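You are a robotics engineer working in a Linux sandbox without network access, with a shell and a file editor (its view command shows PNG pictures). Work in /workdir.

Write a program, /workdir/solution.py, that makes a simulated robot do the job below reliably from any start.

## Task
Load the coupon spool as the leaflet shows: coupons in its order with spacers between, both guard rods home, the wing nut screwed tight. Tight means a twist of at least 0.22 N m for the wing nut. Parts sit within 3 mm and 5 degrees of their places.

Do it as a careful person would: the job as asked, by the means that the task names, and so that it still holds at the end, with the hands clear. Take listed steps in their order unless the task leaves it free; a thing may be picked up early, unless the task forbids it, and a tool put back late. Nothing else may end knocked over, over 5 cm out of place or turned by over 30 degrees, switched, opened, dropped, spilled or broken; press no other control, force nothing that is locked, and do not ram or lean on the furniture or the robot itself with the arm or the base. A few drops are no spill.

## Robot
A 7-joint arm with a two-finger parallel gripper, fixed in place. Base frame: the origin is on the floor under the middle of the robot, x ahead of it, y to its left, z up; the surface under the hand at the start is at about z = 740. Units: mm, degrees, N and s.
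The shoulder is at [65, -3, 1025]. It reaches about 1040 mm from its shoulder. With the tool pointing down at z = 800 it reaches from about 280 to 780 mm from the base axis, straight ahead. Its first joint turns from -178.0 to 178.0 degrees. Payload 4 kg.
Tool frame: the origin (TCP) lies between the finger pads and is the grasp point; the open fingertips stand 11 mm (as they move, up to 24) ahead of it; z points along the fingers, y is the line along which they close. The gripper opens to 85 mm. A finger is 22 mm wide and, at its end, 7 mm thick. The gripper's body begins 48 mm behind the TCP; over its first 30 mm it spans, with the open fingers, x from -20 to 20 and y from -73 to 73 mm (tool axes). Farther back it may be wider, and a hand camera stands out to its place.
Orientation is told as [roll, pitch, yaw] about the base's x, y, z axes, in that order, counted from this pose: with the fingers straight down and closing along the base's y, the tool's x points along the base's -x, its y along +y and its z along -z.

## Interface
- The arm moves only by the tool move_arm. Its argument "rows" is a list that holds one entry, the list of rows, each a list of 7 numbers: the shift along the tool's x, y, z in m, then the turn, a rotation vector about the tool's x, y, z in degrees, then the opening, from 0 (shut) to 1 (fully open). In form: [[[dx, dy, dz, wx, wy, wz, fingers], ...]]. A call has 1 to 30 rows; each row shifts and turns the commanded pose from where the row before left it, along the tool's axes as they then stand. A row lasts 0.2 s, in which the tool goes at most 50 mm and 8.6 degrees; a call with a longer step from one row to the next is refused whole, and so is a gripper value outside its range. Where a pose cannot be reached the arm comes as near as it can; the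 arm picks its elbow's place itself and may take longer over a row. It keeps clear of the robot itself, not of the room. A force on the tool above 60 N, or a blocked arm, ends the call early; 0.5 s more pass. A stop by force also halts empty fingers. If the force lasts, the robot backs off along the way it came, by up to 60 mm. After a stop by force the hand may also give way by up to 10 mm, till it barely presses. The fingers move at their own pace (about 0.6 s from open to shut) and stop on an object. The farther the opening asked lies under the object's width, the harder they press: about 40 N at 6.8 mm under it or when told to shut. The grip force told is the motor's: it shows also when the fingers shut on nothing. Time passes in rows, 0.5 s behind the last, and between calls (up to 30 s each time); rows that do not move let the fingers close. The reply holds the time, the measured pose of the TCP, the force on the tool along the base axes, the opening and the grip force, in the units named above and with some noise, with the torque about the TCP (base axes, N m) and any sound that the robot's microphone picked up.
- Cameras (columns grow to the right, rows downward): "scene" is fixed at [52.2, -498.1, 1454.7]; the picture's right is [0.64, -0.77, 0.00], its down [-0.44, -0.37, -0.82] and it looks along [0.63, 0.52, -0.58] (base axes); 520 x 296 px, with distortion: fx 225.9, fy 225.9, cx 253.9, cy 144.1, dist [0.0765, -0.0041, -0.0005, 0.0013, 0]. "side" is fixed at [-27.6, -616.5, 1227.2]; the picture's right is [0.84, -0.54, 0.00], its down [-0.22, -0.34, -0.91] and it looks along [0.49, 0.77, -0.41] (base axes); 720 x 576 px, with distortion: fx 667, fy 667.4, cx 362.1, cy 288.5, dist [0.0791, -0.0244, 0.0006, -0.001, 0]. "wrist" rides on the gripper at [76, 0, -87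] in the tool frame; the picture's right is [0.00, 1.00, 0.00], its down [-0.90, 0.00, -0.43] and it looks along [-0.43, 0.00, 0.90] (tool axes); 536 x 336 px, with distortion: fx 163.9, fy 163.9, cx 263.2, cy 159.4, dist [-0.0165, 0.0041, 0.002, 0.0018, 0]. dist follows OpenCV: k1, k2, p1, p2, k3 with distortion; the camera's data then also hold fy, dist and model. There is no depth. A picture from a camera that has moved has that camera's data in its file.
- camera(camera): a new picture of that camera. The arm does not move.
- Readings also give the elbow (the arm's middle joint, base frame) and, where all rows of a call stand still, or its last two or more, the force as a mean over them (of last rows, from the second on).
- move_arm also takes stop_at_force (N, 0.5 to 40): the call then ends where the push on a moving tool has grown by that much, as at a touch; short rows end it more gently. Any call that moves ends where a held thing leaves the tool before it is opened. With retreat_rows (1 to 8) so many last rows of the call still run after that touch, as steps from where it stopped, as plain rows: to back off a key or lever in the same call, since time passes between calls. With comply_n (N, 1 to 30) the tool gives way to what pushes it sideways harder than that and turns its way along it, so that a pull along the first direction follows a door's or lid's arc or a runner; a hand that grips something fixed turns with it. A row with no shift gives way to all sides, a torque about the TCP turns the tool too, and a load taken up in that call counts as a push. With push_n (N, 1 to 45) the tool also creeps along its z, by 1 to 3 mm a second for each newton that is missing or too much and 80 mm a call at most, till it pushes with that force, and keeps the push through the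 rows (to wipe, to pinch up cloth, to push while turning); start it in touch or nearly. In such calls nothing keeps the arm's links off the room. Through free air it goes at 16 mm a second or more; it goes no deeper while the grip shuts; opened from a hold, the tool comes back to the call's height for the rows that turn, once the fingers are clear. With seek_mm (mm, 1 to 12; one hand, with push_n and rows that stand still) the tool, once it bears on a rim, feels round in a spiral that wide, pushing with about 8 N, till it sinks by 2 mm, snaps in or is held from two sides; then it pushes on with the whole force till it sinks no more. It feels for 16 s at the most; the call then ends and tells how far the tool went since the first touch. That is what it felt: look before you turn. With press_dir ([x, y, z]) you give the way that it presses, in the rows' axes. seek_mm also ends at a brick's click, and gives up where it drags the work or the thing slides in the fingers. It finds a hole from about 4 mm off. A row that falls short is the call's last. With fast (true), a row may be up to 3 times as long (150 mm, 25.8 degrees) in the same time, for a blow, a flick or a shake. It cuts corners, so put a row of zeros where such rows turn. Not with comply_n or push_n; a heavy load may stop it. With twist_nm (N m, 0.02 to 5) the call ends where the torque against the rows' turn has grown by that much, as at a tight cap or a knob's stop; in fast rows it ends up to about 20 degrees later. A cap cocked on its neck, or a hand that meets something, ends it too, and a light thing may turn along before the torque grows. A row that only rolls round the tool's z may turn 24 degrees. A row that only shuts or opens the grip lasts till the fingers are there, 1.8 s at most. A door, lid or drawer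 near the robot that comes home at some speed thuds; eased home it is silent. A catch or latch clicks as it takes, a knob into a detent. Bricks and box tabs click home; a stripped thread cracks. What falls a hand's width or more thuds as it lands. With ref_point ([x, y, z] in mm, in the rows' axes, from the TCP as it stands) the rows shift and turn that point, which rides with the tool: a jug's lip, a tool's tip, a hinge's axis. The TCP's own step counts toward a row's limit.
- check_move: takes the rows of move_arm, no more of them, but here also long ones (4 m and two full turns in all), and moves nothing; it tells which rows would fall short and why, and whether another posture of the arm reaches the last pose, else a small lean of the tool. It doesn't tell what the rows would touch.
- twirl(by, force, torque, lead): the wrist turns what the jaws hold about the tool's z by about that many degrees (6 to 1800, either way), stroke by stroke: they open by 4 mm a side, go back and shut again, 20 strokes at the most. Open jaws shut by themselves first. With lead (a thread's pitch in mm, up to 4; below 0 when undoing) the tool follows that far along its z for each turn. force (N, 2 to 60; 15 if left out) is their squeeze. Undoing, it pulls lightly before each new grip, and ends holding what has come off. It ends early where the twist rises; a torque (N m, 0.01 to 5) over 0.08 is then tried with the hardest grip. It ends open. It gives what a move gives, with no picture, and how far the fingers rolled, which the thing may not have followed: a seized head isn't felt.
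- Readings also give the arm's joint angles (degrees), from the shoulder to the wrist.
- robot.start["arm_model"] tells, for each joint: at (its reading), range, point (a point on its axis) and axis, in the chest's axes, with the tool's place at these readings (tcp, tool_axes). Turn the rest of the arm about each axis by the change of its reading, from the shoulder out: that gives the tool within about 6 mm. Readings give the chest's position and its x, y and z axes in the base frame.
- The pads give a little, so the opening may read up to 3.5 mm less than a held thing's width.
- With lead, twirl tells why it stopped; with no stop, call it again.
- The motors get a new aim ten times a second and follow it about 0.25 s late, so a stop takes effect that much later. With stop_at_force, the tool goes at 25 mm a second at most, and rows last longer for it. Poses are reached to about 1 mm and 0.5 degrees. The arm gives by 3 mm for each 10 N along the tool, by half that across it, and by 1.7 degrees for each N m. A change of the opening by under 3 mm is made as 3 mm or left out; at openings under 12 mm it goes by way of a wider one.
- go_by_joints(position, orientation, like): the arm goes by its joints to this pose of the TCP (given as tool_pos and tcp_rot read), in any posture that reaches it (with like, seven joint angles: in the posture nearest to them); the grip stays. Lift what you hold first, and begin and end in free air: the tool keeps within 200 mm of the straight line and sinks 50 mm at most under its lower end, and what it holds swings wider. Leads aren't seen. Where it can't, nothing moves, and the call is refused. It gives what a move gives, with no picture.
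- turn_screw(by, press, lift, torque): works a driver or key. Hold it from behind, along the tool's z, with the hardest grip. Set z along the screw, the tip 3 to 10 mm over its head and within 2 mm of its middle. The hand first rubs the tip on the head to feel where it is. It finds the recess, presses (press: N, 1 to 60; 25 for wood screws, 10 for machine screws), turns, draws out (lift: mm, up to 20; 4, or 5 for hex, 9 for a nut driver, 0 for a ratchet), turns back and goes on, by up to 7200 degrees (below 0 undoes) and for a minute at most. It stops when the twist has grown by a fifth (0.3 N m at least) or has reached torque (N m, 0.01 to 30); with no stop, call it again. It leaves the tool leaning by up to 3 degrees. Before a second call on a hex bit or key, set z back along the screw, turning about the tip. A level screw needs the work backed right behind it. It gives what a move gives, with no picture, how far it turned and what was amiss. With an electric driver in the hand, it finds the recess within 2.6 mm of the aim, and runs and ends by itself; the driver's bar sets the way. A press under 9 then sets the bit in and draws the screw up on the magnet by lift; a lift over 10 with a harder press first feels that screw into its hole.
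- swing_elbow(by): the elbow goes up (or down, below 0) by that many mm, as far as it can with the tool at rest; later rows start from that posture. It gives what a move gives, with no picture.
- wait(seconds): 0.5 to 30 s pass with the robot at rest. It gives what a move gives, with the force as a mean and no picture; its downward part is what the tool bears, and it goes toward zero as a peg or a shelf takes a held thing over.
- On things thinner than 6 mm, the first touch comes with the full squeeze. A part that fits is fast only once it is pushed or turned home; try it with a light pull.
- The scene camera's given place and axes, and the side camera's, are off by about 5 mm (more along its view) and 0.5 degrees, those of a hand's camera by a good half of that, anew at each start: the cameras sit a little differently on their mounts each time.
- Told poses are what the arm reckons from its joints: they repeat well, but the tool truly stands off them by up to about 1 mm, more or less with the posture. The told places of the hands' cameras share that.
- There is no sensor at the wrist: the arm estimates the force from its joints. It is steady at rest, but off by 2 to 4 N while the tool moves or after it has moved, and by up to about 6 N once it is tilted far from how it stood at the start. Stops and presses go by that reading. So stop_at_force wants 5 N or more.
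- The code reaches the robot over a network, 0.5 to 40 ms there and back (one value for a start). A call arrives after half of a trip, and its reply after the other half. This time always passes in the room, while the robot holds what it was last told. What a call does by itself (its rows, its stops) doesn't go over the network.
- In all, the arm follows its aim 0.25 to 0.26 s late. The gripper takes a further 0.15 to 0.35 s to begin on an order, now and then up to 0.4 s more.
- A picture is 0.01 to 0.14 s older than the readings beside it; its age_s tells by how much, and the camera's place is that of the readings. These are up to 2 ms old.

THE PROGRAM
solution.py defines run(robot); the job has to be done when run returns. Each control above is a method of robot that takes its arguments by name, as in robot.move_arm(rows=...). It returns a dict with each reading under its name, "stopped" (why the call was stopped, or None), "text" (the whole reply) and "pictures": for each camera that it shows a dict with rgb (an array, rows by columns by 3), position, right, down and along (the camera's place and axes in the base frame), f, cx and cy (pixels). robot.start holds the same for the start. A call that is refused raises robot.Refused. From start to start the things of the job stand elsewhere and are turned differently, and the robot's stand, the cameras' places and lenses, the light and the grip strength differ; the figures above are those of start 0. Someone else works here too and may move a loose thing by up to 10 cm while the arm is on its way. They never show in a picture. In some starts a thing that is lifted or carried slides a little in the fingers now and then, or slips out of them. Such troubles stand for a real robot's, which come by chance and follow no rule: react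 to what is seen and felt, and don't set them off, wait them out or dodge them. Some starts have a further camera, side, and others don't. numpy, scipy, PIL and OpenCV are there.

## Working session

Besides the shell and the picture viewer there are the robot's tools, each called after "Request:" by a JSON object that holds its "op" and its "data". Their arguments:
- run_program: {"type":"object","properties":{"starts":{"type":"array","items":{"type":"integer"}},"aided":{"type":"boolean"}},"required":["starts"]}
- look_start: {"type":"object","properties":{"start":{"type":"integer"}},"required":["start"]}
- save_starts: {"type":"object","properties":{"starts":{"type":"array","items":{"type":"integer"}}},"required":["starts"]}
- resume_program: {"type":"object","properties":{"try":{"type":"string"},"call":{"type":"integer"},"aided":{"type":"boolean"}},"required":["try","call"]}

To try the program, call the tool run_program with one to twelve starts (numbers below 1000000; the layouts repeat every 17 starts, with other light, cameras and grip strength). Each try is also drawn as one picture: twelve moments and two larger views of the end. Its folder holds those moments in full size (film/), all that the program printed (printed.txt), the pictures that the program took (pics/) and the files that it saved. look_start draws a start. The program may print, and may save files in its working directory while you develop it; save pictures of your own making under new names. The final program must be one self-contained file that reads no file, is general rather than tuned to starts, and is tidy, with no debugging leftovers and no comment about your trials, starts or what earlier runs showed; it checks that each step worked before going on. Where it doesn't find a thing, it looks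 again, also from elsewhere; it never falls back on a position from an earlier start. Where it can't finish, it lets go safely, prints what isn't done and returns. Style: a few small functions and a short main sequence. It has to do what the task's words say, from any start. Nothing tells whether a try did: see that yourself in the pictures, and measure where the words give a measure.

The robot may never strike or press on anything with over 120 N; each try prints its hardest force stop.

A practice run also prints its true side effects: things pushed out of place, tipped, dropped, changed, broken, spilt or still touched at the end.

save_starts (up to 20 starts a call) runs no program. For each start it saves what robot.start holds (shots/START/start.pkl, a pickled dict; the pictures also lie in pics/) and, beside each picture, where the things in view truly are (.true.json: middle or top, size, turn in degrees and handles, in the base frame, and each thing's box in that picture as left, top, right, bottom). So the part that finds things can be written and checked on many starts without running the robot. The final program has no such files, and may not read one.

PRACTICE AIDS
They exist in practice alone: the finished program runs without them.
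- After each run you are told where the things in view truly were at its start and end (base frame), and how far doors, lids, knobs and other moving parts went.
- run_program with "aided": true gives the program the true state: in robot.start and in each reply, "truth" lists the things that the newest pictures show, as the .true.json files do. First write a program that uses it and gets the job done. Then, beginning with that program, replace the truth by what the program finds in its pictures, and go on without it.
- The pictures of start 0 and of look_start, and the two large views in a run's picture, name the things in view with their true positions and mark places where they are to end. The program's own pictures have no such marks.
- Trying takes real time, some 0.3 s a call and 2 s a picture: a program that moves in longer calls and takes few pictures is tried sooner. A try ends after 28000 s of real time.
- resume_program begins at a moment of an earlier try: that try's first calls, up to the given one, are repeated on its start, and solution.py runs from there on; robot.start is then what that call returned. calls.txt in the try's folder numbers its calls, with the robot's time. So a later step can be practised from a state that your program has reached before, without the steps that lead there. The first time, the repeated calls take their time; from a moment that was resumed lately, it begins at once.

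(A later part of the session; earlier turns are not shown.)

```bash
cd /workdir && cat src/a_geom.py src/b_view.py
```

```text
"""Loads the coupon spool as its leaflet shows, guided by the wrist camera.

Every part has a simple solid model. Parts are found in a top-down map of the
bench and then measured by fitting the model's edges to close pictures, on the
bench as well as in the hand. Units: mm, degrees, N. Poses are 4 x 4 matrices.
"""
from collections import namedtuple
from contextlib import suppress
from dataclasses import dataclass
from functools import lru_cache
from itertools import product

import cv2
import numpy as np
from numpy.linalg import inv, norm
from scipy.spatial import ConvexHull
from scipy.spatial.transform import Rotation

# The coupons with their colours, from the bottom up as the leaflet shows them.
LEAFLET_ORDER = {"copper": "orange", "scaled": "black", "brass": "yellow", "coated": "green", "aluminium": "white"}
STEPS = [name for coupon in LEAFLET_ORDER for name in (coupon, "spacer")] + ["bar", "rod", "rod", "nut"]
FLAT_PARTS = [*LEAFLET_ORDER, "bar"]
FIXTURES = ["base", "board", "holder", "leaflet"]

BENCH = 740.0
PLATE, COLLAR, POST = 16.0, 30.5, 155.0     # heights on the spool base
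ROD_HOLE, SHAFT = 60.0, 130.0               # from the post to a guard rod; the length under its head
PEG, HOLDER_SLOT = 22.0, (30.0, 0, 134.0)   # where coupons and rods are kept
SHOULDER = np.array([60.0, 0.0, 1025.0])
UPPER_ARM, FOREARM, WRIST = 420.8, 314.4, 310.0     # from the shoulder to elbow, wrist joint and TCP
REACH = (262.0, 715.0)                      # usable span from shoulder to wrist
MAX_SPIN = 160.0                            # hand's heading against the arm's
CLEAR = POST + 30                           # over the bench, where hand and load pass everything
LIFT = 45.0                                 # straight up, till a part is free of its peg or holder
NUT_START, PITCH = 143.0, 1.25               # where the nut rests on the thread; how far a turn takes it
JAMMED = 11.0                               # the slope at which the top bar wedges on post and rod
BAR_LEAD = 2.5                              # by how much the nut drags the top bar round as it tightens
ASKEW = 3.2                                 # the most by which the top bar may be turned against the base
TIGHT = 0.6                                 # N m; the task's 0.22, and a margin for the rough reading
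RIGHTING = 60.0                             # the hand's lean as it stands a lying part up
UP = np.array([0.0, 0.0, 1.0])


class Trouble(Exception):
    """A step went wrong, but may be tried again."""


class Blocked(Trouble):
    """The robot's own stand is in the arm's way."""


# ---------------------------------------------------------------- geometry

def pose(at=(0, 0, 0), turn=(0, 0, 0)):
    """The pose with this origin and rotation vector."""
    result = np.eye(4)
    result[:3, :3] = Rotation.from_rotvec(turn, degrees=True).as_matrix()
    result[:3, 3] = at
    return result


def numbers(frame):
    """Origin and rotation vector of a pose, as six numbers."""
    return np.r_[frame[:3, 3], Rotation.from_matrix(frame[:3, :3]).as_rotvec(degrees=True)]


def placed(frame, points):
    return np.asarray(points) @ frame[:3, :3].T + frame[:3, 3]


def around(span, step):
    return np.arange(-span, span + step / 2, step)


def raised(frame, height):
    return pose(height * UP) @ frame


def nudged(frame, change):
    """The pose shifted along, and turned in place about, the room's axes by six numbers."""
    return pose(frame[:3, 3] + change[:3], change[3:]) @ pose(-frame[:3, 3]) @ frame


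def every_turn(frame, step):
    return [frame @ pose(turn=turn * UP) for turn in range(-90, 90, step)]


def bearing(vector):
    return np.degrees(np.arctan2(vector[1], vector[0]))


def wrap(angle, period=360):
    return (angle + period / 2) % period - period / 2


def hand_pose(at, heading, lean=0.0):
    """Fingers down, camera towards heading; a lean swings the fingers that way."""
    return pose(at, heading * UP) @ pose(turn=(0, -lean, 0)) @ pose(turn=(180, 0, 0))


def heading_of(tool):
    return bearing(tool[:3, 1]) + 90


class Solid:
    """A convex body whose edges are sampled in short pieces."""

    def __init__(self, corners, piece=2.0, hollow=False):
        hull, self.hollow = ConvexHull(corners), hollow
        self.faces = hull.equations
        self.planes = np.unique(hull.equations.round(5), axis=0)
        pieces = []
        for i, k in product(range(len(hull.simplices)), range(3)):
            j = hull.neighbors[i, k]
            bend = self.faces[i, :3] @ self.faces[j, :3]
            if j > i and bend < 0.9999:
                a, b = hull.points[np.delete(hull.simplices[i], k)]
                n = int(np.ceil(norm(b - a) / piece))
                pieces += [(a + (b - a) * (m + 0.5) / n, (b - a) / n, (i, j), bend < 0.8) for m in range(n)]
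        self.points, self.steps, self.sides, self.sharp = map(np.array, zip(*pieces))

    def edges(self, eye):
        """Middles and lengthwise steps of the edges that face eye, and which of them are mere creases."""
        front = (self.faces @ np.r_[eye, 1] > 0)[self.sides]
        shown = (front[:, 0] != front[:, 1]) | (front[:, 0] & self.sharp)
        return self.points[shown], self.steps[shown], front[shown].all(1) != self.hollow

    def hides(self, points, eye, margin):
        """Which of the points lie behind this body, grown by margin."""
        a = points @ self.planes[:, :3].T + self.planes[:, 3] - margin
        b = self.planes @ np.r_[eye, 1] - margin
        cut = a / np.where(np.abs(a - b) < 1e-9, 1e-9, a - b)
        return np.where(a > b, cut, 0).max(1).clip(0) < np.where(a <= b, cut, 1).min(1).clip(None, 1)

    def gap(self, points):
        """A lower bound of the distance to the nearest of the points."""
        return (points @ self.planes[:, :3].T + self.planes[:, 3]).max(1).min()


def block(xs, ys, zs, piece=2.0):
    return Solid(list(product(xs, ys, zs)), piece)


def cylinder(radius, low, high, x=0.0, y=0.0, **options):
    angles = np.radians(np.arange(0, 360, 10))
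    return Solid([(x + radius * np.cos(a), y + radius * np.sin(a), z) for a in angles for z in (low, high)], **options)


def hole(radius, face, x=0.0):
    """A hole's rim in the face at this height: a plug that barely stands out."""
    return cylinder(radius, face - 2, face + 0.02, x, hollow=True)


def fingertips(width):
    """How far the fingertips stand ahead of the TCP at this opening."""
    return 57.15 * np.sqrt(1 - (width / 114.3 - 0.1) ** 2) - 32.9


@lru_cache(maxsize=None)
def hand_solids(width):
    """Fingers and palm, then gripper body, wrist and the two camera housings."""
    tip, half, solids = fingertips(width), width / 2, []
    for side in (-1, 1):
        def level(x, inner, outer, z):
            return list(product((-x, x), (side * inner, side * outer), (z,)))
        solids += [Solid(level(11, half, half + 7, tip) + level(11, half, half + 7, tip - 38), 5),
                   Solid(level(8, half + 6, half + 11, tip - 11) + level(14, half + 6, half + 24, tip - 40), 5),
                   Solid(level(20, half + 1, half + 31, tip - 37) + level(20, 8, 73, -90), 8)]
    return solids + [block((-20, 20), (-40, 40), (-80, -48), 8), cylinder(40, -145, -78, piece=30),
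                     cylinder(49, -360, -145, piece=40), block((-60, 102), (-20, 20), (-122, -72), 8),
                     block((0, 90), (-48, 48), (-175, -138), 12)]


@dataclass(eq=False)
class Kind:
    """A kind of thing in its own axes; z runs along its hole or shaft."""
    solids: list
    colour: str
    size: tuple             # its outline from above: length and width, or a diameter
    holds: tuple = ()       # where it can be gripped, the best place first
    thick: float = 0.0      # what it adds to the stack
    round: bool = False
    lying: dict = None      # if it can lie on its side: for each tilt of its axis, the height of its first hold


# The pads meet the part at frame and close along one of the ways (angles about its z); the tips reach depth lower.
Hold = namedtuple("Hold", "width frame depth ways")
ANY_WAY, ACROSS, ALONG = range(0, 360, 15), (90, 270), (0, 180)
WING = [(7, 1), (11, 2.5), (22, 12.3), (21.3, 22), (14.5, 22.6), (7, 9)]
PEGS = [(-42, -43), (42, -43), (-84, 43), (0, 43), (84, 43)]
KINDS = {
    name: Kind([cylinder(24.75, 0, 5), hole(5.8, 5)], colour, (48,),
               [Hold(48, pose(2.5 * UP), depth, ANY_WAY) for depth in (8, 4.5, 1.5)], 5, True)
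    for name, colour in LEAFLET_ORDER.items()
} | {
    "spacer": Kind([cylinder(11.8, 0, 14), hole(5.7, 14)], "white", (23,),
                   [Hold(23, pose(7 * UP), 5.5, ANY_WAY), Hold(14, pose(7 * UP, (0, 90, 0)), 5.5, ALONG)],
                   14, True, {90: 11.5}),
    "bar": Kind([block((-75.5, 75.5), (-16, 16), (0, 10)), hole(5.7, 10), hole(4.7, 10, ROD_HOLE),
                 hole(4.7, 10, -ROD_HOLE)], "red", (152, 32),
                [Hold(32, pose((x, 0, 5)), 3.5, ACROSS) for x in (0, -20, 20, -40, 40, -60, 60)], 10),
    "rod": Kind([cylinder(7.9, 0, 16), cylinder(3.9, -SHAFT, 0.5, piece=4)], "black", (17,),
                [Hold(16, pose(9 * UP), 7, ANY_WAY)]
                + [Hold(7.5, pose(-z * UP, (0, skew, 0)), 4, ALONG)
                   for skew in (0, -25, 25) for z in (55, 25, 90, 120)],
                0, True, {90: 8}),
    "nut": Kind([cylinder(8.7, 0, 11.7), hole(4.5, 11.7)]
                + [Solid([(s * x, y, z) for x, z in WING for y in (-2.1, 2.1)]) for s in (-1, 1)], "yellow", (44, 22),
                [Hold(18, pose(6 * UP), 3, ACROSS), Hold(44, pose(13.5 * UP), 8, ALONG),
                 Hold(16, pose(8 * UP, (0, 90, 0)), 7, ALONG)], 0, False, {90: 9, 119: 10.5}),
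    "base": Kind([block((-80, 80), (-42, 42), (PLATE - 0.3, PLATE), 3), cylinder(11.5, 15, COLLAR),
                  cylinder(4.8, 29, 132, piece=4), cylinder(3.9, 131, POST - 1.5),
                  hole(5.7, PLATE, ROD_HOLE), hole(5.7, PLATE, -ROD_HOLE)], "any", (160, 84)),
    "holder": Kind([block((-55, 55), (-28, 28), (0, 40), 3)], "any", (114, 60)),
    "board": Kind([block((-120, 120), (-80, 80), (0, 10), 4)]
                  + [cylinder(radius, 10, top, *peg, piece=8) for peg in PEGS for radius, top in ((11, PEG), (4, 28))],
                  "any", (240, 160)),
    "leaflet": Kind([Solid([(x, y, z) for x in (-210, 210) for y, z in ((-8, 0), (186, 0), (119, 265))], 4)],
                    "bulky", (420, 20)),
}


@dataclass(eq=False)
class Thing:
    name: str
    pose: np.ndarray

    @property
    def kind(self):
        return KINDS[self.name]

    @property
    def at(self):
        return self.pose[:3, 3]

    @property
    def middle(self):
        return (self.pose @ self.kind.holds[0].frame)[:3, 3] if self.kind.holds else self.at

    @property
    def upright(self):
        return self.pose[2, 2] > 0.7

    @property
    def level(self):
        return self.pose[2, 2] > 0.985


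def points_of(solids, frame):
    return placed(frame, np.vstack([s.points for s in solids]))


def gap_between(solids, frame, thing):
    """The clearance between a thing and these solids, which stand at frame."""
    between = inv(thing.pose) @ frame
    mine, its = points_of(solids, between), points_of(thing.kind.solids, inv(between))[::3]
    return min([s.gap(mine) for s in thing.kind.solids] + [s.gap(its) for s in solids])


def floor_under(point, things):
    """The height of the bench under the point, or of the fixture or the part of the stack that stands there."""
    floors = [BENCH]
    for thing in things:
        top = thing.at[2] + thing.kind.solids[0].points[:, 2].max()
        if thing.name in ("board", "base", "holder") or thing.kind.thick and BENCH + COLLAR < top < point[2]:
            floors += [top] * bool((np.abs(placed(inv(thing.pose), point)[:2]) < np.divide(thing.kind.size, 2)).all())
    return max(floors)


# ---------------------------------------------------------------- measuring in pictures

CAMERA_ON_TOOL = pose((76.3, 0, -87.3)) @ pose(turn=(0, -25.48, 0)) @ pose(turn=(0, 0, 90))
MOUNT_DOUBT = np.array([3, 3, 3, 0.3, 0.3, 0.3])
ON_BENCH = np.array([8, 8, 0.01, 0.01, 0.01, 8])     # doubts about a pose, as six numbers
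ANYHOW = np.array([8, 8, 8, 15, 15, 8])


class View:
    """A wrist picture. mount, shared by all views, corrects the camera's told pose."""

    def __init__(self, picture, width, mount, held=None):
        self.rgb = picture["rgb"].astype(np.float32)
        self.width, self.mount = int(round(width)), mount
        self.told = pose(picture["position"])
        self.told[:3, :3] = Rotation.from_matrix(
            np.column_stack([picture[k] for k in ("right", "down", "along")])).as_matrix()
        self.tool = self.told @ inv(CAMERA_ON_TOOL)
        self.load = [Thing(held.name, self.tool @ held.pose)] if held else []
        self.focal = np.array([picture["f"], picture.get("fy", picture["f"])])
        self.centre = np.array([picture["cx"], picture["cy"]])
        self.distortion = picture.get("dist", np.zeros(5))
        light = cv2.GaussianBlur((self.rgb / 255) ** 2, (0, 0), 0.6)      # edges are true in linear light
        gain = 16 / np.sqrt(cv2.GaussianBlur(light.mean(2), (0, 0), 4)[..., None] + 0.01)
        self.slopes = [cv2.Sobel(light, cv2.CV_32F, *order) * gain for order in ((1, 0), (0, 1))]

    @property
    def camera(self):
        return self.told @ pose(self.mount[:3], self.mount[3:])

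    def pixels(self, points, camera=None):
        seen = placed(inv(self.camera if camera is None else camera), points)
        x, y = np.moveaxis((seen[..., :2] / seen[..., 2:].clip(1)).clip(-3, 3), -1, 0)
        k1, k2, p1, p2, k3 = self.distortion
        r2 = x * x + y * y
        radial = 1 + r2 * (k1 + r2 * (k2 + r2 * k3))
        return self.centre + self.focal * np.stack([x * radial + 2 * p1 * x * y + p2 * (r2 + 2 * x * x),
                                                    y * radial + 2 * p2 * x * y + p1 * (r2 + 2 * y * y)], -1)

    def outline(self, thing, others):
        """The thing's visible edge points (own axes), their normals and weights (pixels of outline)."""
        eye = self.camera[:3, 3]
        own_eye = placed(inv(thing.pose), eye)
        points, steps, crease = map(np.concatenate, zip(*(s.edges(own_eye) for s in thing.kind.solids)))
        world = placed(thing.pose, points)
        pixels = self.pixels(world)
        shown = (pixels > 4).all(1) & (pixels < np.array(self.rgb.shape[1::-1]) - 5).all(1)
        screens = [(thing.kind.solids, thing.pose, -0.1), (hand_solids(self.width)[:7], self.tool, 1.0)]
        screens += [(o.kind.solids, o.pose, 0.5) for o in others + self.load
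                    if o is not thing and norm((o.at - thing.at)[:2]) < 220]
        for solids, frame, margin in screens:
            for solid in solids:
                shown[shown] = ~solid.hides(placed(inv(frame), world[shown]), placed(inv(frame), eye), margin)
        along = self.pixels(placed(thing.pose, points + steps))[shown] - pixels[shown]
        length = norm(along, axis=1) + 1e-9
        faint = np.where(crease[shown], 0.05 if thing.kind.colour == "black" else 0.4, 1)
        telling = np.where(points[shown, 2] < 1 - SHAFT, 5, 1)      # only its tip shows how a rod slopes
        return points[shown], along[:, ::-1] * [-1, 1] / length[:, None], length * faint * telling

    def contrast(self, pixels, normals):
        """The change of colour per pixel across the edges; one row for each normal."""
        dx, dy = (cv2.remap(s, pixels.astype(np.float32), None, cv2.INTER_CUBIC) for s in self.slopes)
        return norm(dx * normals[:, None, :1] + dy * normals[:, None, 1:], axis=2)

    def nearest_edges(self, pixels, normals, span):
        """How far along each normal the picture's edge lies, and how clear it is (0 to 1)."""
        shifts = np.arange(-span - 0.5, span + 0.6, 0.5)
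        profile = self.contrast(pixels[:, None] + shifts[:, None] * normals[:, None], normals)
        inner = profile[:, 1:-1]
        peak = (inner >= profile[:, :-2]) & (inner > profile[:, 2:])
        best = np.argmax(peak * np.sqrt(inner) * np.exp(-1.4 * (shifts[1:-1] / span) ** 2), 1)
        rows = np.arange(len(best))
        a, b, c = (profile[rows, best + k] for k in range(3))
        shift = shifts[best + 1] + 0.25 * ((a - c) / np.minimum(a - 2 * b + c, -1e-6)).clip(-1, 1)
        return shift, peak[rows, best] * ((b - 3) / 12).clip(0, 1)


def edge_equations(thing, view, others, span):
    """Weighted equations that move the thing (6 unknowns) and the camera (6) onto the edges."""
    points, normals, length = view.outline(thing, others)
    if len(points) < 5:
        return np.zeros((0, 12)), np.zeros(0)
    world, camera = placed(thing.pose, points), view.camera
    pixels = view.pixels(world)
    shift, clear = view.nearest_edges(pixels, normals, span)
    nudges = 0.05 * np.eye(6)
    moved = ([view.pixels(placed(nudged(thing.pose, d), points), camera) for d in nudges]
             + [view.pixels(world, camera @ pose(d[:3], d[3:])) for d in nudges])
    slopes = ((np.array(moved) - pixels) * normals).sum(2).T / 0.05
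    weight = np.sqrt(clear * length / (1 + (3 * shift / span) ** 2))
    return slopes * weight[:, None], shift * weight


def fit(things, views, others, doubt=ON_BENCH, spans=(4, 3, 2, 1.5, 1.5), calibrate=False):
    """Moves the things, and with calibrate the camera's mount, till their edges match."""
    gone, mount = np.zeros((len(things), 6)), views[0].mount
    stiff = np.r_[np.tile(1 / doubt, len(things)), 1 / MOUNT_DOUBT if calibrate else np.full(6, 1e4)]
    for span in spans:
        left, right = [np.diag(stiff)], [-stiff * np.r_[gone.ravel(), mount * calibrate]]
        for (i, thing), view in product(enumerate(things), views):
            slopes, shift = edge_equations(thing, view, others, span)
            rows = np.zeros((len(shift), len(stiff)))
            rows[:, 6 * i:6 * i + 6], rows[:, -6:] = slopes[:, :6], slopes[:, 6:]
            left.append(rows)
            right.append(shift)
        step = np.linalg.lstsq(np.vstack(left), np.concatenate(right), rcond=None)[0].reshape(-1, 6)
        for thing, change in zip(things, step):
            thing.pose = nudged(thing.pose, change)
        gone += step[:-1]
        mount += step[-1] * calibrate


def evidence(thing, views, others):
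    """How much of the thing's outline the pictures bear out, and how much of it should show (pixels)."""
    sums = np.zeros(2)
    for view in views:
        points, normals, length = view.outline(thing, others)
        if len(points) >= 5:
            shift, clear = view.nearest_edges(view.pixels(placed(thing.pose, points)), normals, 1.5)
            sums += length @ (np.sqrt(clear) * (np.abs(shift) < 0.8)), length.sum()
    return sums


def quality(thing, views, others):
    """The share of the thing's visible edges that the pictures bear out."""
    found, total = evidence(thing, views, others)
    return found / max(total, 25)


def enough(name):
    """The quality at which a thing counts as seen; a rod's shiny shaft and the grey holder have faint edges."""
    return 0.3 if name in ("rod", "holder") else 0.42


def search(thing, views, others, heading=0.0, **ranges):
    """Moves the thing to the best of a grid of shifts (x, y, z) and turns (rx, ry, rz), x towards heading.

    Returns how much the pictures speak for it there.
    """
    grid = np.array(list(product(*(ranges.get(k, [0.0]) for k in ("x", "y", "z", "rx", "ry", "rz")))))
    grid = placed(pose(turn=heading * UP), grid.reshape(-1, 2, 3)).reshape(-1, 6)
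    turns = Rotation.from_rotvec(grid[:, 3:], degrees=True).as_matrix()
    score = -1e-3 * norm(grid, axis=1)
    for view in views:
        points, normals, length = view.outline(thing, others)
        for batch in np.array_split(np.arange(len(grid)), len(grid) // 100 + 1) if len(points) >= 5 else []:
            moved = np.einsum("kij,nj->nki", turns[batch], points @ thing.pose[:3, :3].T) + grid[batch, :3] + thing.at
            score[batch] += length @ (np.sqrt(view.contrast(view.pixels(moved), normals).clip(2, 30)) - 2.8)
    thing.pose = nudged(thing.pose, grid[np.argmax(score)])
    return score.max()


def settled(thing, others):
    """The thing; a lying rod has sunk till its head and its shaft rest on what is under them."""
    if thing.name == "rod" and not thing.upright:
        height = floor_under(thing.middle, others) + thing.kind.lying[90]
        level = pose((*thing.middle[:2], height), (bearing(thing.pose[:3, 2]) + 90) * UP)
        rise = max(np.arctan2(floor_under(placed(level, (0, far, 0)), others) + 4 - height, far)
                   for far in range(40, 140, 11))
        thing.pose = level @ pose(turn=(90 + np.degrees(rise), 0, 0)) @ inv(thing.kind.holds[0].frame)
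    return thing


def locate(thing, views, others, reach, guesses=(), swing=None):
    """Measures a resting thing within reach (and swing) of its pose, or of the best guess. Returns the quality."""
    others = [t for t in others if t is not thing]
    trials = [settled(Thing(thing.name, guess), others) for guess in guesses or [thing.pose]]
    shifts = around(reach, reach / 5)
    turns = around(swing or reach, 2) if len(trials) == 1 or thing.name == "rod" else [0]
    best = max(trials, key=lambda t: search(t, views, others, x=shifts, y=shifts,
                                            rz=[0] if t.kind.round and t.upright else turns))
    search(settled(best, others), views, others, x=around(1.2, 0.6), y=around(1.2, 0.6),
           rz=[0] if best.kind.round and best.upright else around(1, 0.5))
    tilt = 3 * (best.name == "nut" and not best.upright)
    fit([best], views, others, ON_BENCH + [0, 0, 0, tilt, tilt, 0], (2, 2, 1.5, 1.5))
    thing.pose = best.pose
    return quality(best, views, others)


def resting_poses(thing, others):
    """The ways in which a thing may stand or lie about where it is."""
    kind = thing.kind
    spot = np.r_[thing.middle[:2], floor_under(thing.middle, others) if kind.holds else BENCH]
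    if not kind.lying:
        flat = pose(spot, bearing(thing.pose[:3, 0]) * UP)
        over_pegs = thing.name in LEAFLET_ORDER and BENCH < spot[2] < BENCH + PLATE - 1
        return [flat, raised(flat, BENCH + PEG - spot[2])] if over_pegs else [flat]
    return ([] if thing.name == "rod" else every_turn(pose(spot), 180 if kind.round else 15)) + [
        pose(spot + height * UP, turn * UP) @ pose(turn=(tilt, 0, 0)) @ inv(kind.holds[0].frame)
        for turn in ANY_WAY for tilt, height in kind.lying.items()]


def locate_perched(thing, views, others):
    """A flat part may lean on something or lie on another. If it does, moves it there and returns the quality."""
    trials = [Thing(thing.name, guess) for guess in resting_poses(thing, others)]
    for tilt, way in product((9, 20, 38), ANY_WAY[::2]):
        leaning = thing.pose @ pose(turn=placed(pose(turn=way * UP), (tilt, 0, 0)))
        foot = min(points_of(thing.kind.solids, leaning), key=lambda point: point[2])
        trials.append(Thing(thing.name, raised(leaning, floor_under(foot, others) - foot[2])))
    best = max(trials, key=lambda t: search(t, views, others, x=around(9, 3), y=around(9, 3), z=(0, 2.5, 5)))
    fit([best], views, others, ANYHOW, (3, 2, 2, 1.5, 1.5, 1.5))
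    support, alike = quality(best, views, others), best.level and abs((best.middle - thing.middle)[2]) < 2.8
    if alike or support < quality(thing, views, others) + 0.06 and not clashes(thing, others):
        return 0
    thing.pose = best.pose
    return support


def is_perched(thing, others):
    return thing.name in FLAT_PARTS and all(norm(numbers(inv(rest) @ thing.pose)) > 1
                                            for rest in resting_poses(thing, others))
```

```bash
cd /workdir && dev/build.sh && cat src/c_arm.py src/d_map.py
```

```text
1529 solution.py

# ---------------------------------------------------------------- moving the arm

def to_polar(tool):
    """A pose as the wrist's distance and bearing from the arm's axis, height, spin and tilt."""
    wrist, heading = placed(tool, -WRIST * UP) - SHOULDER, heading_of(tool)
    tilt = numbers(inv(hand_pose((0, 0, 0), heading)) @ tool)[3:]
    return np.r_[norm(wrist[:2]), bearing(wrist), tool[2, 3], wrap(heading - bearing(wrist)), tilt]


def from_polar(out, azimuth, height, spin, *tilt):
    wrist = placed(pose(SHOULDER, azimuth * UP), (out, 0, 0))
    tool = hand_pose(wrist, azimuth + spin) @ pose(turn=tilt) @ pose(WRIST * UP)
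    return raised(tool, height - tool[2, 3])


def in_reach(tool):
    """The pose, shifted towards or away from the arm's axis as far as the reach demands."""
    wrist = placed(tool, -WRIST * UP) - SHOULDER
    out = np.sqrt(max(np.clip(norm(wrist), *REACH) ** 2 - wrist[2] ** 2, 0))
    return pose(np.r_[wrist[:2] * (out / norm(wrist[:2]) - 1), 0]) @ tool


def wrist_joints(tool):
    """The last three joint angles at this pose, with the elbow over the line from shoulder to wrist."""
    wrist = placed(tool, -WRIST * UP) - SHOULDER
    span = norm(wrist)
    pitch = np.arccos(wrist[2] / span) + np.arccos((span ** 2 + FOREARM ** 2 - UPPER_ARM ** 2) / (2 * span * FOREARM))
    forearm = pose(turn=bearing(wrist) * UP) @ pose(turn=(0, np.degrees(pitch), 0))
    return Rotation.from_matrix((forearm.T @ tool @ pose(turn=180 * UP))[:3, :3]).as_euler("ZYZ", degrees=True)


def reachable(tool):
    if not np.allclose(in_reach(tool), tool) or abs(to_polar(tool)[3]) > MAX_SPIN:
        return False
    swivel, bend, roll = wrist_joints(tool)
    return abs(swivel) < 130 and 14 < bend < 110 and abs(roll) < MAX_SPIN


def sampled(curve, step):
    """Poses along curve(0) to curve(1), close enough to be one row each; the last one twice."""
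    marks = [curve(s) for s in np.linspace(0, 1, 9)]
    strides = np.array([numbers(inv(a) @ b) for a, b in zip(marks, marks[1:])])
    count = 8 * max(norm(strides[:, :3], axis=1).max() / step, norm(strides[:, 3:], axis=1).max() / 8)
    return [curve(s) for s in np.linspace(0, 1, int(count) + 2)[1:]] + [marks[-1]]


def line(start, end, step=35):
    change = numbers(inv(start) @ end)
    return sampled(lambda s: start @ pose(s * change[:3], s * change[3:]), step)


class Arm:
    """The robot, moved by poses. Rows add to the commanded pose, which aim keeps track of."""

    def __init__(self, robot):
        self.robot, self.reading = robot, robot.start
        self.aim, self.opening = self.tool, 85.0

    @property
    def tool(self):
        frame = pose(self.reading["tool_pos"])
        frame[:3, :3] = Rotation.from_euler("xyz", self.reading["tcp_rot"], degrees=True).as_matrix() * [-1, 1, -1]
        return frame

    @property
    def width(self):
        return self.reading["width"]

    def rows(self, path):
        """The rows that lead from aim through the poses, in the robot's tenths, and where each ends."""
        rows, passed = [], [self.aim]
        for target in path:
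            stride = numbers(inv(passed[-1]) @ target).round(1)
            rows.append(np.r_[stride[:3] / 1000, stride[3:], self.opening / 85].tolist())
            passed.append(passed[-1] @ pose(stride[:3], stride[3:]))
        return [rows], passed

    def follow(self, path, **options):
        """Goes through the poses. Returns why the arm was stopped, or None."""
        for first in range(0, len(path), 30):
            rows, passed = self.rows(path[first:first + 30])
            self.reading, self.aim = self.robot.move_arm(rows=rows, **options), passed[-1]
            stopped = self.reading["stopped"] or "out of reach" * ("out of reach" in self.reading["text"])
            if stopped:
                way = [p for a, b in zip(passed, passed[1:]) for p in line(a, b, 0.5)]
                nearest = min(way, key=lambda p: norm(numbers(inv(p) @ self.tool)))
                self.aim = nearest if "on the row's line" in stopped else self.tool
                if "left the tool" in stopped:
                    raise Trouble("the part slipped out of the fingers")
                return stopped
        return None

    def move(self, path):
        """Goes through poses in free air, then draws aim towards the measured pose."""
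        stopped = self.follow(path)
        if stopped:
            raise (Blocked if "robot's body" in stopped else Trouble)(f"the arm was stopped: {stopped}")
        off, play = numbers(inv(self.aim) @ self.tool), np.repeat([1.5, 0.5], 3)
        off -= 0.9 * off.clip(-play, play)
        self.aim = self.aim @ pose(off[:3], off[3:])
        if norm(off) > 6:
            raise Trouble("the arm fell short of its aim")

    def slide(self, target, step=35):
        self.move(line(self.aim, target, step))

    def feel(self, target, force=7):
        """Goes slowly towards target and stops at a touch. Returns how far short it ended."""
        self.follow(line(self.aim, target, 5), stop_at_force=force)
        return norm(self.tool[:3, 3] - target[:3, 3])

    def arc(self, start, end):
        """Poses from start to end round the arm's axis. The wrist is not wound up, nor spun while it leans far."""
        first, last, roll = to_polar(start), to_polar(end), self.reading["joint angles"][6]
        first[3] = roll + wrap(first[3] - roll)
        upright = [p * (np.arange(7) < 4) for p in (first, last) if abs(p[5]) > 30 and abs(last[3] - first[3]) > 20]
        marks = [first, *upright, last]
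        return [p for a, b in zip(marks, marks[1:]) for p in sampled(lambda s: from_polar(*(a + s * (b - a))), 40)]

    def unwind(self):
        """Swings the elbow back over the line from shoulder to wrist; long ways let it drift aside."""
        turn, pitch, swivel, *_ = self.reading["joint angles"]
        if abs(swivel) > 18 and abs(pitch) > 12 and abs(turn - to_polar(self.tool)[1]) < 70:
            self.reading = self.robot.swing_elbow(by=100)

    def set_opening(self, opening):
        self.opening = float(np.clip(opening, 0, 85))
        self.follow([self.aim])

    def twist(self):
        """The torque about the upright, at rest."""
        return self.robot.wait(seconds=0.5)["wrist_torque"][2]

# ---------------------------------------------------------------- finding things on the bench

MAP_STEP = 2.5
MAP_CELLS = np.mgrid[-100:920:MAP_STEP, -900:900:MAP_STEP].transpose(1, 2, 0)
TO_TINTS = np.array([[0.4, 0.4, 0.4], [3, -3, 0], [1.5, 1.5, -3]], np.float32).T / 3     # light, red, yellow
PALETTE = [("bench", -0.02, 0, 0), ("grey", -0.05, 0.16, -0.04), ("white", 0.12, 0.16, -0.03),
           ("black", -0.22, 0.16, -0.04), ("green", -0.02, -0.4, 0.08),
           ("red", -0.12, 1.15, 0.55), ("red", -0.06, 0.8, 0.35), ("orange", -0.04, 0.6, 0.7),
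           ("orange", -0.04, 0.45, 0.44), ("yellow", -0.16, 0.22, 0.33), ("yellow", -0.12, 0.28, 0.52),
           ("yellow", 0.06, 0.3, 0.68), ("yellow", 0.14, 0.16, 0.28)]


def top_view(views, height):
    """The median tints at this height, as seen from above, less the bench's own."""
    points = np.dstack([MAP_CELLS, np.full(MAP_CELLS.shape[:2], height)])
    layers = np.empty((len(views), *points.shape), np.float32)
    for view, layer in zip(views, layers):
        tints, hand = np.log(view.rgb + 12) @ TO_TINTS, np.zeros(view.rgb.shape[:2], np.uint8)
        for body in ([placed(view.tool, s.points) for s in hand_solids(view.width)[:7]]
                     + [points_of(t.kind.solids, t.pose) for t in view.load]):
            cv2.fillConvexPoly(hand, cv2.convexHull(view.pixels(body).astype(np.int32)), 1)
        tints[cv2.dilate(hand, np.ones((9, 9))) > 0] = np.nan
        pixels = np.vstack([view.pixels(strip) for strip in np.array_split(points, 12)]).astype(np.float32)
        layer[:] = cv2.remap(tints, pixels, None, cv2.INTER_LINEAR, borderValue=[np.nan] * 3)
        rays = points - view.camera[:3, 3]
        layer[norm(rays[..., :2], axis=2) > -1.4 * rays[..., 2]] = np.nan
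    layers.sort(0)
    count = np.isfinite(layers).sum(0, keepdims=True)
    tints = sum(np.take_along_axis(layers, k, 0)[0] for k in ((count - 1).clip(0) // 2, count // 2)) / 2
    seen = tints[count[0, ..., 0] > 0]
    return tints - np.median(seen[seen[:, 1] < np.percentile(seen[:, 1], 30)], 0)


def colour_map(views, clutter):
    """A mask for each colour on the bench top, seen from above; "any" is all but the bare bench."""
    tints = top_view(views, BENCH + 15)
    unlike = [norm(tints - np.float32(tint), axis=2) for _, *tint in PALETTE]
    masks = {entry[0]: np.zeros(tints.shape[:2], bool) for entry in PALETTE}
    for (colour, *_), here in zip(PALETTE, unlike == np.min(unlike, 0)):
        masks[colour] |= here
    bare = cv2.erode(np.uint8(masks["bench"]), np.ones((5, 5)))
    outline = max(cv2.findContours(bare, cv2.RETR_EXTERNAL, cv2.CHAIN_APPROX_SIMPLE)[0], key=cv2.contourArea)
    top = (cv2.fillConvexPoly(bare * 0, cv2.convexHull(outline), 1) > 0) & np.isfinite(tints[..., 0])
    masks["any"] = ~masks["bench"]
    masks["bulky"] = grown(~grown(masks["bench"], 20), 20)
    return {colour: mask & top & (clutter is None or ~clutter) for colour, mask in masks.items()}


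def grown(mask, margin):
    return cv2.dilate(np.uint8(mask), np.ones((int(2 * margin / MAP_STEP) + 1,) * 2)) > 0


def footprints(things, margin):
    """The cells that the things cover."""
    mask = np.zeros(MAP_CELLS.shape[:2], np.uint8)
    for thing in things:
        corners = (points_of(thing.kind.solids, thing.pose)[:, :2] - MAP_CELLS[0, 0]) / MAP_STEP
        cv2.fillConvexPoly(mask, cv2.convexHull(corners[:, ::-1].round().astype(np.int32)), 1)
    return grown(mask, margin)


def likely_spots(inside, outside, size):
    """The six poses, with their merits, at which an outline of this size best parts the two masks."""
    offsets = around(MAP_STEP * (norm(size) // (2 * MAP_STEP) + 6), MAP_STEP)
    cells, half = np.dstack(np.meshgrid(offsets, offsets, 0, indexing="ij")), np.divide(size, 2)
    merit, angles = np.full(inside.shape, -1.0), np.zeros(inside.shape)
    for angle in range(0, 180 if len(size) == 2 else 1, 5):
        spots = np.abs(placed(pose(turn=-angle * UP), cells)[..., :2])
        beyond = (spots - half).max(2) if len(size) == 2 else norm(spots, axis=2) - half
        match = sum(cv2.filter2D(np.float32(mask), -1, band / band.sum(), borderType=cv2.BORDER_CONSTANT)
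                    for mask, band in ((inside, np.abs(beyond + 5) < 4), (outside, np.abs(beyond - 7) < 4))) - 1
        angles[match > merit] = angle
        merit = np.maximum(merit, match)
    for _ in range(6):
        cell = np.unravel_index(merit.argmax(), merit.shape)
        spot = pose((*MAP_CELLS[cell], BENCH), angles[cell] * UP)
        yield spot if spot[:3, 1] @ spot[:3, 3] > 0 else spot @ pose(turn=180 * UP), merit[cell]
        merit[norm(MAP_CELLS - MAP_CELLS[cell], axis=2) < 20] = -1


def best_views(views, thing, others, count=3):
    """The views that show most of the thing's outline, and from steeply above."""
    def worth(view):
        sight = view.camera[:3, 3] - thing.at
        return view.outline(thing, others)[2].sum() * sight[2] / norm(sight)

    return sorted(views, key=worth)[-count:]


def candidates(name, masks, found):
    """Where to look for a thing: where its colour shows; white ones also where they would not stand out."""
    kind, bases = KINDS[name], [t for t in found if t.name == "base"]
    taken = [t for t in found if t.at[2] < BENCH + PEG + 4 and not (kind.holds and t.name in ("board", "base"))]
    plate = footprints(bases, 8) & masks["white"]
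    ground = masks["bench"] | masks["grey"] | plate if kind.holds else masks["bench"]
    yield from likely_spots(masks[kind.colour] & ~plate & ~footprints(taken, 4),
                            ~masks[kind.colour] if name in LEAFLET_ORDER else ground, kind.size)
    for board, peg in product([t for t in found if t.name == "board" and name == "aluminium"], PEGS):
        yield board.pose @ pose((*peg, 0)), 0.3
    for base, x, y in product(bases if kind.colour == "white" else [], around(72, 18), around(36, 18)):
        yield base.pose @ pose((x, y, 0)), 0.2
    stack = [t for t in found if t.kind.thick and t.at[2] > BENCH + COLLAR - 2]
    for top, way in product(stack[-1:] if name == "spacer" else [], ANY_WAY[::3]):
        yield top.pose @ pose(turn=way * UP) @ pose((18, 0, top.kind.thick)), 0.2


def clashes(thing, others):
    return any(gap_between(thing.kind.solids, thing.pose, t) < -3.5 or norm(t.middle - thing.middle) < 4
               for t in others if t.name != "leaflet")


def plausible(thing, masks, found):
    """Whether a part stands clear of what was found before; a coupon must show its own colour, and be off the post."""
    if thing.name in LEAFLET_ORDER:
        own = masks[thing.kind.colour] | masks["grey"] & (thing.name == "aluminium" and not thing.level)
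        if own[footprints([thing], 0)].mean() < 0.25 or norm((thing.at - found[0].at)[:2]) < 6:
            return False
    return not clashes(thing, found)


def find_one(name, views, masks, found):
    """The likeliest thing of this name that is not among those found, or None."""
    for holder, side in product([t for t in found if t.name == "holder" and name == "rod"], (-1, 1)):
        rod = Thing(name, holder.pose @ pose(np.multiply(HOLDER_SLOT, (side, 1, 1))))
        if all(norm(t.at - rod.at) > 20 for t in found) and locate(rod, best_views(views, rod, found), found, 6) > 0.5:
            return rod
    kind = KINDS[name]
    best, least = None, 0.68 if kind.holds else 0.42
    for spot, merit in candidates(name, masks, found):
        if merit < 0.15:
            continue
        guesses = resting_poses(Thing(name, spot), found)
        thing = Thing(name, guesses[0])
        support = locate(thing, best_views(views, thing, found), found, 9, guesses)
        if name in FLAT_PARTS and merit > 0.25 and support < 0.88:
            support = locate_perched(thing, best_views(views, thing, found, 5), found) or support
        seen = not kind.holds or support > enough(name) and plausible(thing, masks, found)
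        if seen and support + merit / 2 > least:
            best, least = thing, support + merit / 2
        if least > 0.92:
            break
    return best


def find_things(views, masks, names, known=()):
    """Small things are looked for after large ones, and black ones last, when the shadows are accounted for."""
    found = list(known)
    for name in sorted(names, key=lambda name: (KINDS[name].colour == "black", name == "spacer")):
        found += filter(None, [find_one(name, views, masks, found)])
    return found[len(known):]
```

```bash
cd /workdir && cat src/e_plan.py
```

```text
# ---------------------------------------------------------------- planning

# A hold taken in one way and at one lean, with so much spare opening and the hand shifted aside along the pads.
Grip = namedtuple("Grip", "hold way lean spare aside", defaults=(0, 16, 0))
DETOUR = 400        # the cost of a grip after which the part must be laid down and taken again


class Cell:
    """The arm, and what is known about the things around it."""

    def __init__(self, robot):
        self.arm, self.mount = Arm(robot), np.zeros(6)
        self.loose = []         # on the bench, the spool base among them
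        self.fitted = {}        # on the spool, each with its pose on the base
        self.held = None        # in the hand, with its pose in the tool's axes
        self.grip = None        # how it is held
        self.origin = None      # where it was picked up
        self.clutter = None     # map cells that hold what is no part of the job
        self.free = []          # spots of bare bench
        self.failed = []        # poses of the tool at which something went wrong

    @property
    def things(self):
        return self.loose + list(self.fitted)

    @property
    def base(self):
        return self.named("base")[0]

    def named(self, *names):
        return [t for t in self.things if t.name in names]

    def look(self):
        picture = self.arm.robot.camera(camera="wrist")["pictures"]["wrist"]
        return View(picture, self.arm.width, self.mount, self.held)


def clearance(tool, opening, things):
    """The least room between the hand at this pose and the things or the bench."""
    hand = hand_solids(int(opening))
    gaps = [gap_between(hand, tool, t) for t in things if norm((t.at - tool[:3, 3])[:2]) < 420]
    return min(gaps + [points_of(hand[2:3] + hand[5:], tool)[:, 2].min() - BENCH])


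def crowding(tools, opening, things, least=1.5):
    """A cost for the hand coming close to things at these poses."""
    room = np.inf
    for tool in tools:
        room = min(room, clearance(tool, opening, things))
        if room <= least:
            return np.inf
    return 3 * max(0, 12 - room)


def strain(cell, tool, rise):
    """A cost for how awkward the pose is for the arm, which must also reach rise above it."""
    _, _, _, spin, _, lean, _ = to_polar(tool)
    if lean < -42 or not reachable(tool) or not reachable(raised(tool, rise)):
        return np.inf
    failures = sum(norm((tool - failed)[:2, 3]) < 60 and norm(numbers(inv(failed) @ tool)[3:]) < 20
                   for failed in cell.failed)
    swivel = max(0, abs(wrist_joints(tool)[0]) - 70)
    return max(lean, -1.3 * lean) + lean ** 2 / 70 + abs(spin) / 20 + swivel / 2 + 20 * failures


def cheapest(options, rough, extra):
    """The least sum of two costs, and its option. extra is worked out only where it can matter."""
    least, best = np.inf, None
    for cost, option in sorted(((rough(option), option) for option in options), key=lambda pair: pair[0]):
        if cost < least:
            cost += extra(option)
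        if cost < least:
            least, best = cost, option
    return least, best


def seat(cell, name):
    """Where the next part of this name belongs on the base, and from how far above that it goes on."""
    if name == "rod":
        foot = np.array([ROD_HOLE * (-1) ** sum(t.name == "rod" for t in cell.fitted), 0, PLATE])
        mouth = placed(cell.fitted[cell.named("bar")[0]], (foot[0], 0, KINDS["bar"].thick))
        return pose(mouth, np.degrees(np.cross(UP, mouth - foot) / norm(mouth - foot))), SHAFT
    level = NUT_START if name == "nut" else COLLAR + sum(t.kind.thick for t in cell.fitted)
    return pose(level * UP), POST - level


def place_pose(cell, load, turn, depth):
    """The tool's pose that has the load, turned about its axis, this deep on the post or in the bar."""
    place, entry = seat(cell, load.name)
    return cell.base.pose @ place @ pose((entry - depth) * UP, turn * UP) @ inv(load.pose)


def plan_place(cell, load, grip):
    """The cost of the easiest way to put the load on, and the turn that it then has."""
    depth = SHAFT - 14 if load.name == "rod" else 11
    return cheapest(ALONG if load.name == "bar" else ANY_WAY,
                    lambda turn: strain(cell, place_pose(cell, load, turn, depth), depth + 25),
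                    lambda turn: crowding([place_pose(cell, load, turn, depth)], grip.hold.width + 10,
                                          cell.named("base", "holder", "leaflet") + list(cell.fitted)[-3:]))


def righting_cost(load):
    """A cost for how far from upright the hand can stand the load; it settles by itself from there."""
    cosine = (hand_pose((0, 0, 0), 0, RIGHTING) @ load.pose)[2, 2]
    tilt = np.degrees(np.arccos(np.clip(abs(cosine) if load.name == "spacer" else cosine, -1, 1)))
    return tilt ** 2 / 10 if tilt < 42 and load.name in ("spacer", "nut") else np.inf


def plan_set_down(cell):
    """The tool's pose that stands the held part up on a free spot, or else lays it ready for a better grip."""
    def tools_for(option):
        tool = pose((*option[:2], 0), option[2] * UP) @ leaning
        part = Thing(load.name, tool @ load.pose)
        turn, lean = (180, 56) if load.name == "rod" else (0, -32)
        return [tool] + [hand_pose(part.middle + 10 * UP, bearing(part.pose[:3, 2]) + turn, lean)] * (not stands)

    def extra(option):
        tools = tools_for(option)
        room = min(gap_between(load.kind.solids, tools[0] @ load.pose, t) for t in cell.things)
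        return np.inf if room < 20 else max(0, 70 - room) + crowding(
            [raised(tool, height) for tool in tools for height in (0, 60)], cell.grip.hold.width + 12, cell.things)

    load, stands = cell.held, righting_cost(cell.held) < np.inf
    leans = [RIGHTING] if stands else sorted(range(-32, 57, 8), key=abs)
    leaning = min((hand_pose((0, 0, 0), 0, lean) for lean in leans),
                  key=lambda tool: round(abs((tool @ load.pose)[2, 2] - (not load.kind.lying)), 1))
    leaning = raised(leaning, BENCH + 2 - lowest_point(cell, leaning))
    spots = sorted(cell.free, key=lambda spot: norm(spot - cell.base.at[:2]))[:60]
    _, best = cheapest([(*spot, heading) for spot in spots for heading in ANY_WAY],
                       lambda option: sum(strain(cell, tool, CLEAR) for tool in tools_for(option)), extra)
    if not best:
        raise Trouble(f"there is no room to set the {load.name} down")
    return tools_for(best)[0]


def closing_line(thing, grip):
    return (thing.pose @ grip.hold.frame @ pose(turn=grip.way * UP))[:3, 0]


def grip_pose(cell, thing, grip):
    """The tool's pose for this grip. The fingertips clear what the thing rests on; by a coupon they brush it."""
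    middle, sin = (thing.pose @ grip.hold.frame)[:3, 3], np.sin(np.radians(grip.lean))
    coupon = thing.name in LEAFLET_ORDER
    on_another = coupon and thing.level and is_perched(thing, cell.loose)
    floor = thing.at[2] if on_another else floor_under(middle, cell.loose)
    depth = min(grip.hold.depth, middle[2] - floor + (0.5 if coupon else -1.2))
    aside = 11 * sin * abs(sin) + grip.aside    # a lean brings the thing towards the pads' lower corner
    ahead = (depth - 11 * abs(sin) + aside * sin) / np.sqrt(1 - sin ** 2)
    tool = hand_pose(middle, bearing(closing_line(thing, grip)) + 90, grip.lean)
    return tool @ pose((aside, 0, ahead - fingertips(grip.hold.width)))


def way_down(tool):
    return [raised(tool, height) for height in (3, 16, 32, 65, 100)]


def sidestep(cell, thing):
    """The shortest free shift that brings a thing out from under the parts on the spool."""
    roof = footprints([t for t in cell.fitted if t.at[2] > thing.middle[2]], 5)
    others = [t for t in cell.things if t is not thing]
    for far, way in product(range(0, 150, 7), ANY_WAY):
        shift = placed(pose(turn=way * UP), (far, 0, min(far, 4)))
        steps = [Thing(thing.name, pose(share * shift) @ thing.pose) for share in np.linspace(1, 0, far // 7 + 2)[:-1]]
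        if not (roof & footprints(steps[:1], 0)).any() and not (far and any(clashes(t, others) for t in steps)):
            return pose(shift)
    raise Trouble(f"the {thing.name} is caught under the spool")


def held_as(thing, tool):
    return Thing(thing.name, inv(tool) @ thing.pose)


def hold_cost(load, grip, slant):
    """A cost for an unsure grip. Of a coupon's thin rim the pads must get enough, and squarely."""
    coupon = load.name in LEAFLET_ORDER
    lack = max(0, 2 + load.middle[2] - fingertips(grip.hold.width)) * coupon
    if slant > (10 if coupon else 31) or lack > 1.2:
        return np.inf
    return slant + 15 * lack + 2 * (16 - grip.spare) + 4 * abs(grip.aside)


def regrip_cost(thing, load, grip):
    """A cost for how the load lies in the hand; DETOUR if it must be laid down and taken again.

    A rod goes on if it is held by its head, with the shaft ahead and where the camera sees it.
    """
    if load.name == "rod":
        slope = np.degrees(np.arctan2(-load.pose[0, 2], -load.pose[2, 2]))
        return abs(slope) if grip.hold is load.kind.holds[0] and -19 < slope < 41 else DETOUR
    return 0 if thing.upright else min(righting_cost(load), DETOUR)


def goes_on(thing, load, grip):
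    """Whether the thing can go on the spool without being set down first."""
    return (thing.upright or thing.name == "rod") and regrip_cost(thing, load, grip) < DETOUR


def plan_grip(cell, thing):
    """The easiest grip by which the thing can be picked up, and if possible put on as it is then held."""
    def rough(grip):
        slant, tool = np.degrees(abs(closing_line(thing, grip)[2])), grip_pose(cell, thing, grip)
        load, rank = held_as(thing, tool), [hold is grip.hold for hold in thing.kind.holds].index(True)
        return (hold_cost(load, grip, slant) + 20 * np.log2(1 + rank) + strain(cell, tool, LIFT)
                + regrip_cost(thing, load, grip))

    def extra(grip):
        tool, opening = grip_pose(cell, thing, grip), grip.hold.width + grip.spare
        load, top = held_as(thing, tool), in_reach(raised(shift @ tool, CLEAR))
        cost = crowding(way_down(tool), opening, others)
        if cost == np.inf or not reachable(top):
            return np.inf
        way_out = line(raised(shift @ tool, LIFT), top, 60)[:-1]
        if min(gap_between(thing.kind.solids, p @ load.pose, t) for p in way_out for t in others) < 5:
            return np.inf
        cost += crowding([raised(shift @ tool, 3)] + way_out, opening, others) + norm((top - tool)[:2, 3]) / 3
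        return cost + (min(plan_place(cell, load, grip)[0], DETOUR) if goes_on(thing, load, grip) else 0)

    shift, others = sidestep(cell, thing), [t for t in cell.things if t is not thing]
    for spares, asides in (([16], [0]), ([16, 7], [0, -5, 5])):
        _, grip = cheapest([Grip(hold, *choice) for hold in thing.kind.holds
                            for choice in product(hold.ways, range(-40, 65, 8), spares, asides)], rough, extra)
        if grip:
            return grip
    raise Trouble(f"there is no way to grip the {thing.name}")


def lowest_point(cell, tool):
    """How low the hand and its load hang at this pose."""
    points = [points_of(hand_solids(int(cell.arm.opening)), tool)]
    points += [points_of(cell.held.kind.solids, tool @ cell.held.pose)] if cell.held else []
    return np.vstack(points)[:, 2].min()


def overhead(cell, tool, extra=0):
    """The pose above this one at which hand and load pass over post and rods."""
    return in_reach(raised(tool, max(0, BENCH + CLEAR + extra - lowest_point(cell, tool))))


def travel(cell, target):
    """Goes up, across and down to target, higher where the leaflet is in the way."""
    arm = cell.arm
    arc = [arm.aim] + arm.arc(overhead(cell, arm.aim), overhead(cell, target))
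    for extra in (0, 50, 100):
        across = [overhead(cell, tool, extra) for tool in arc]
        if all(clearance(tool, arm.opening, cell.named("leaflet")) > 15 for tool in across[1:-2]):
            break
    marks = [arm.aim] + across + [target]
    arm.move([tool for a, b in zip(marks, marks[1:]) for tool in line(a, b, 45)[:-1]] + [target])
```

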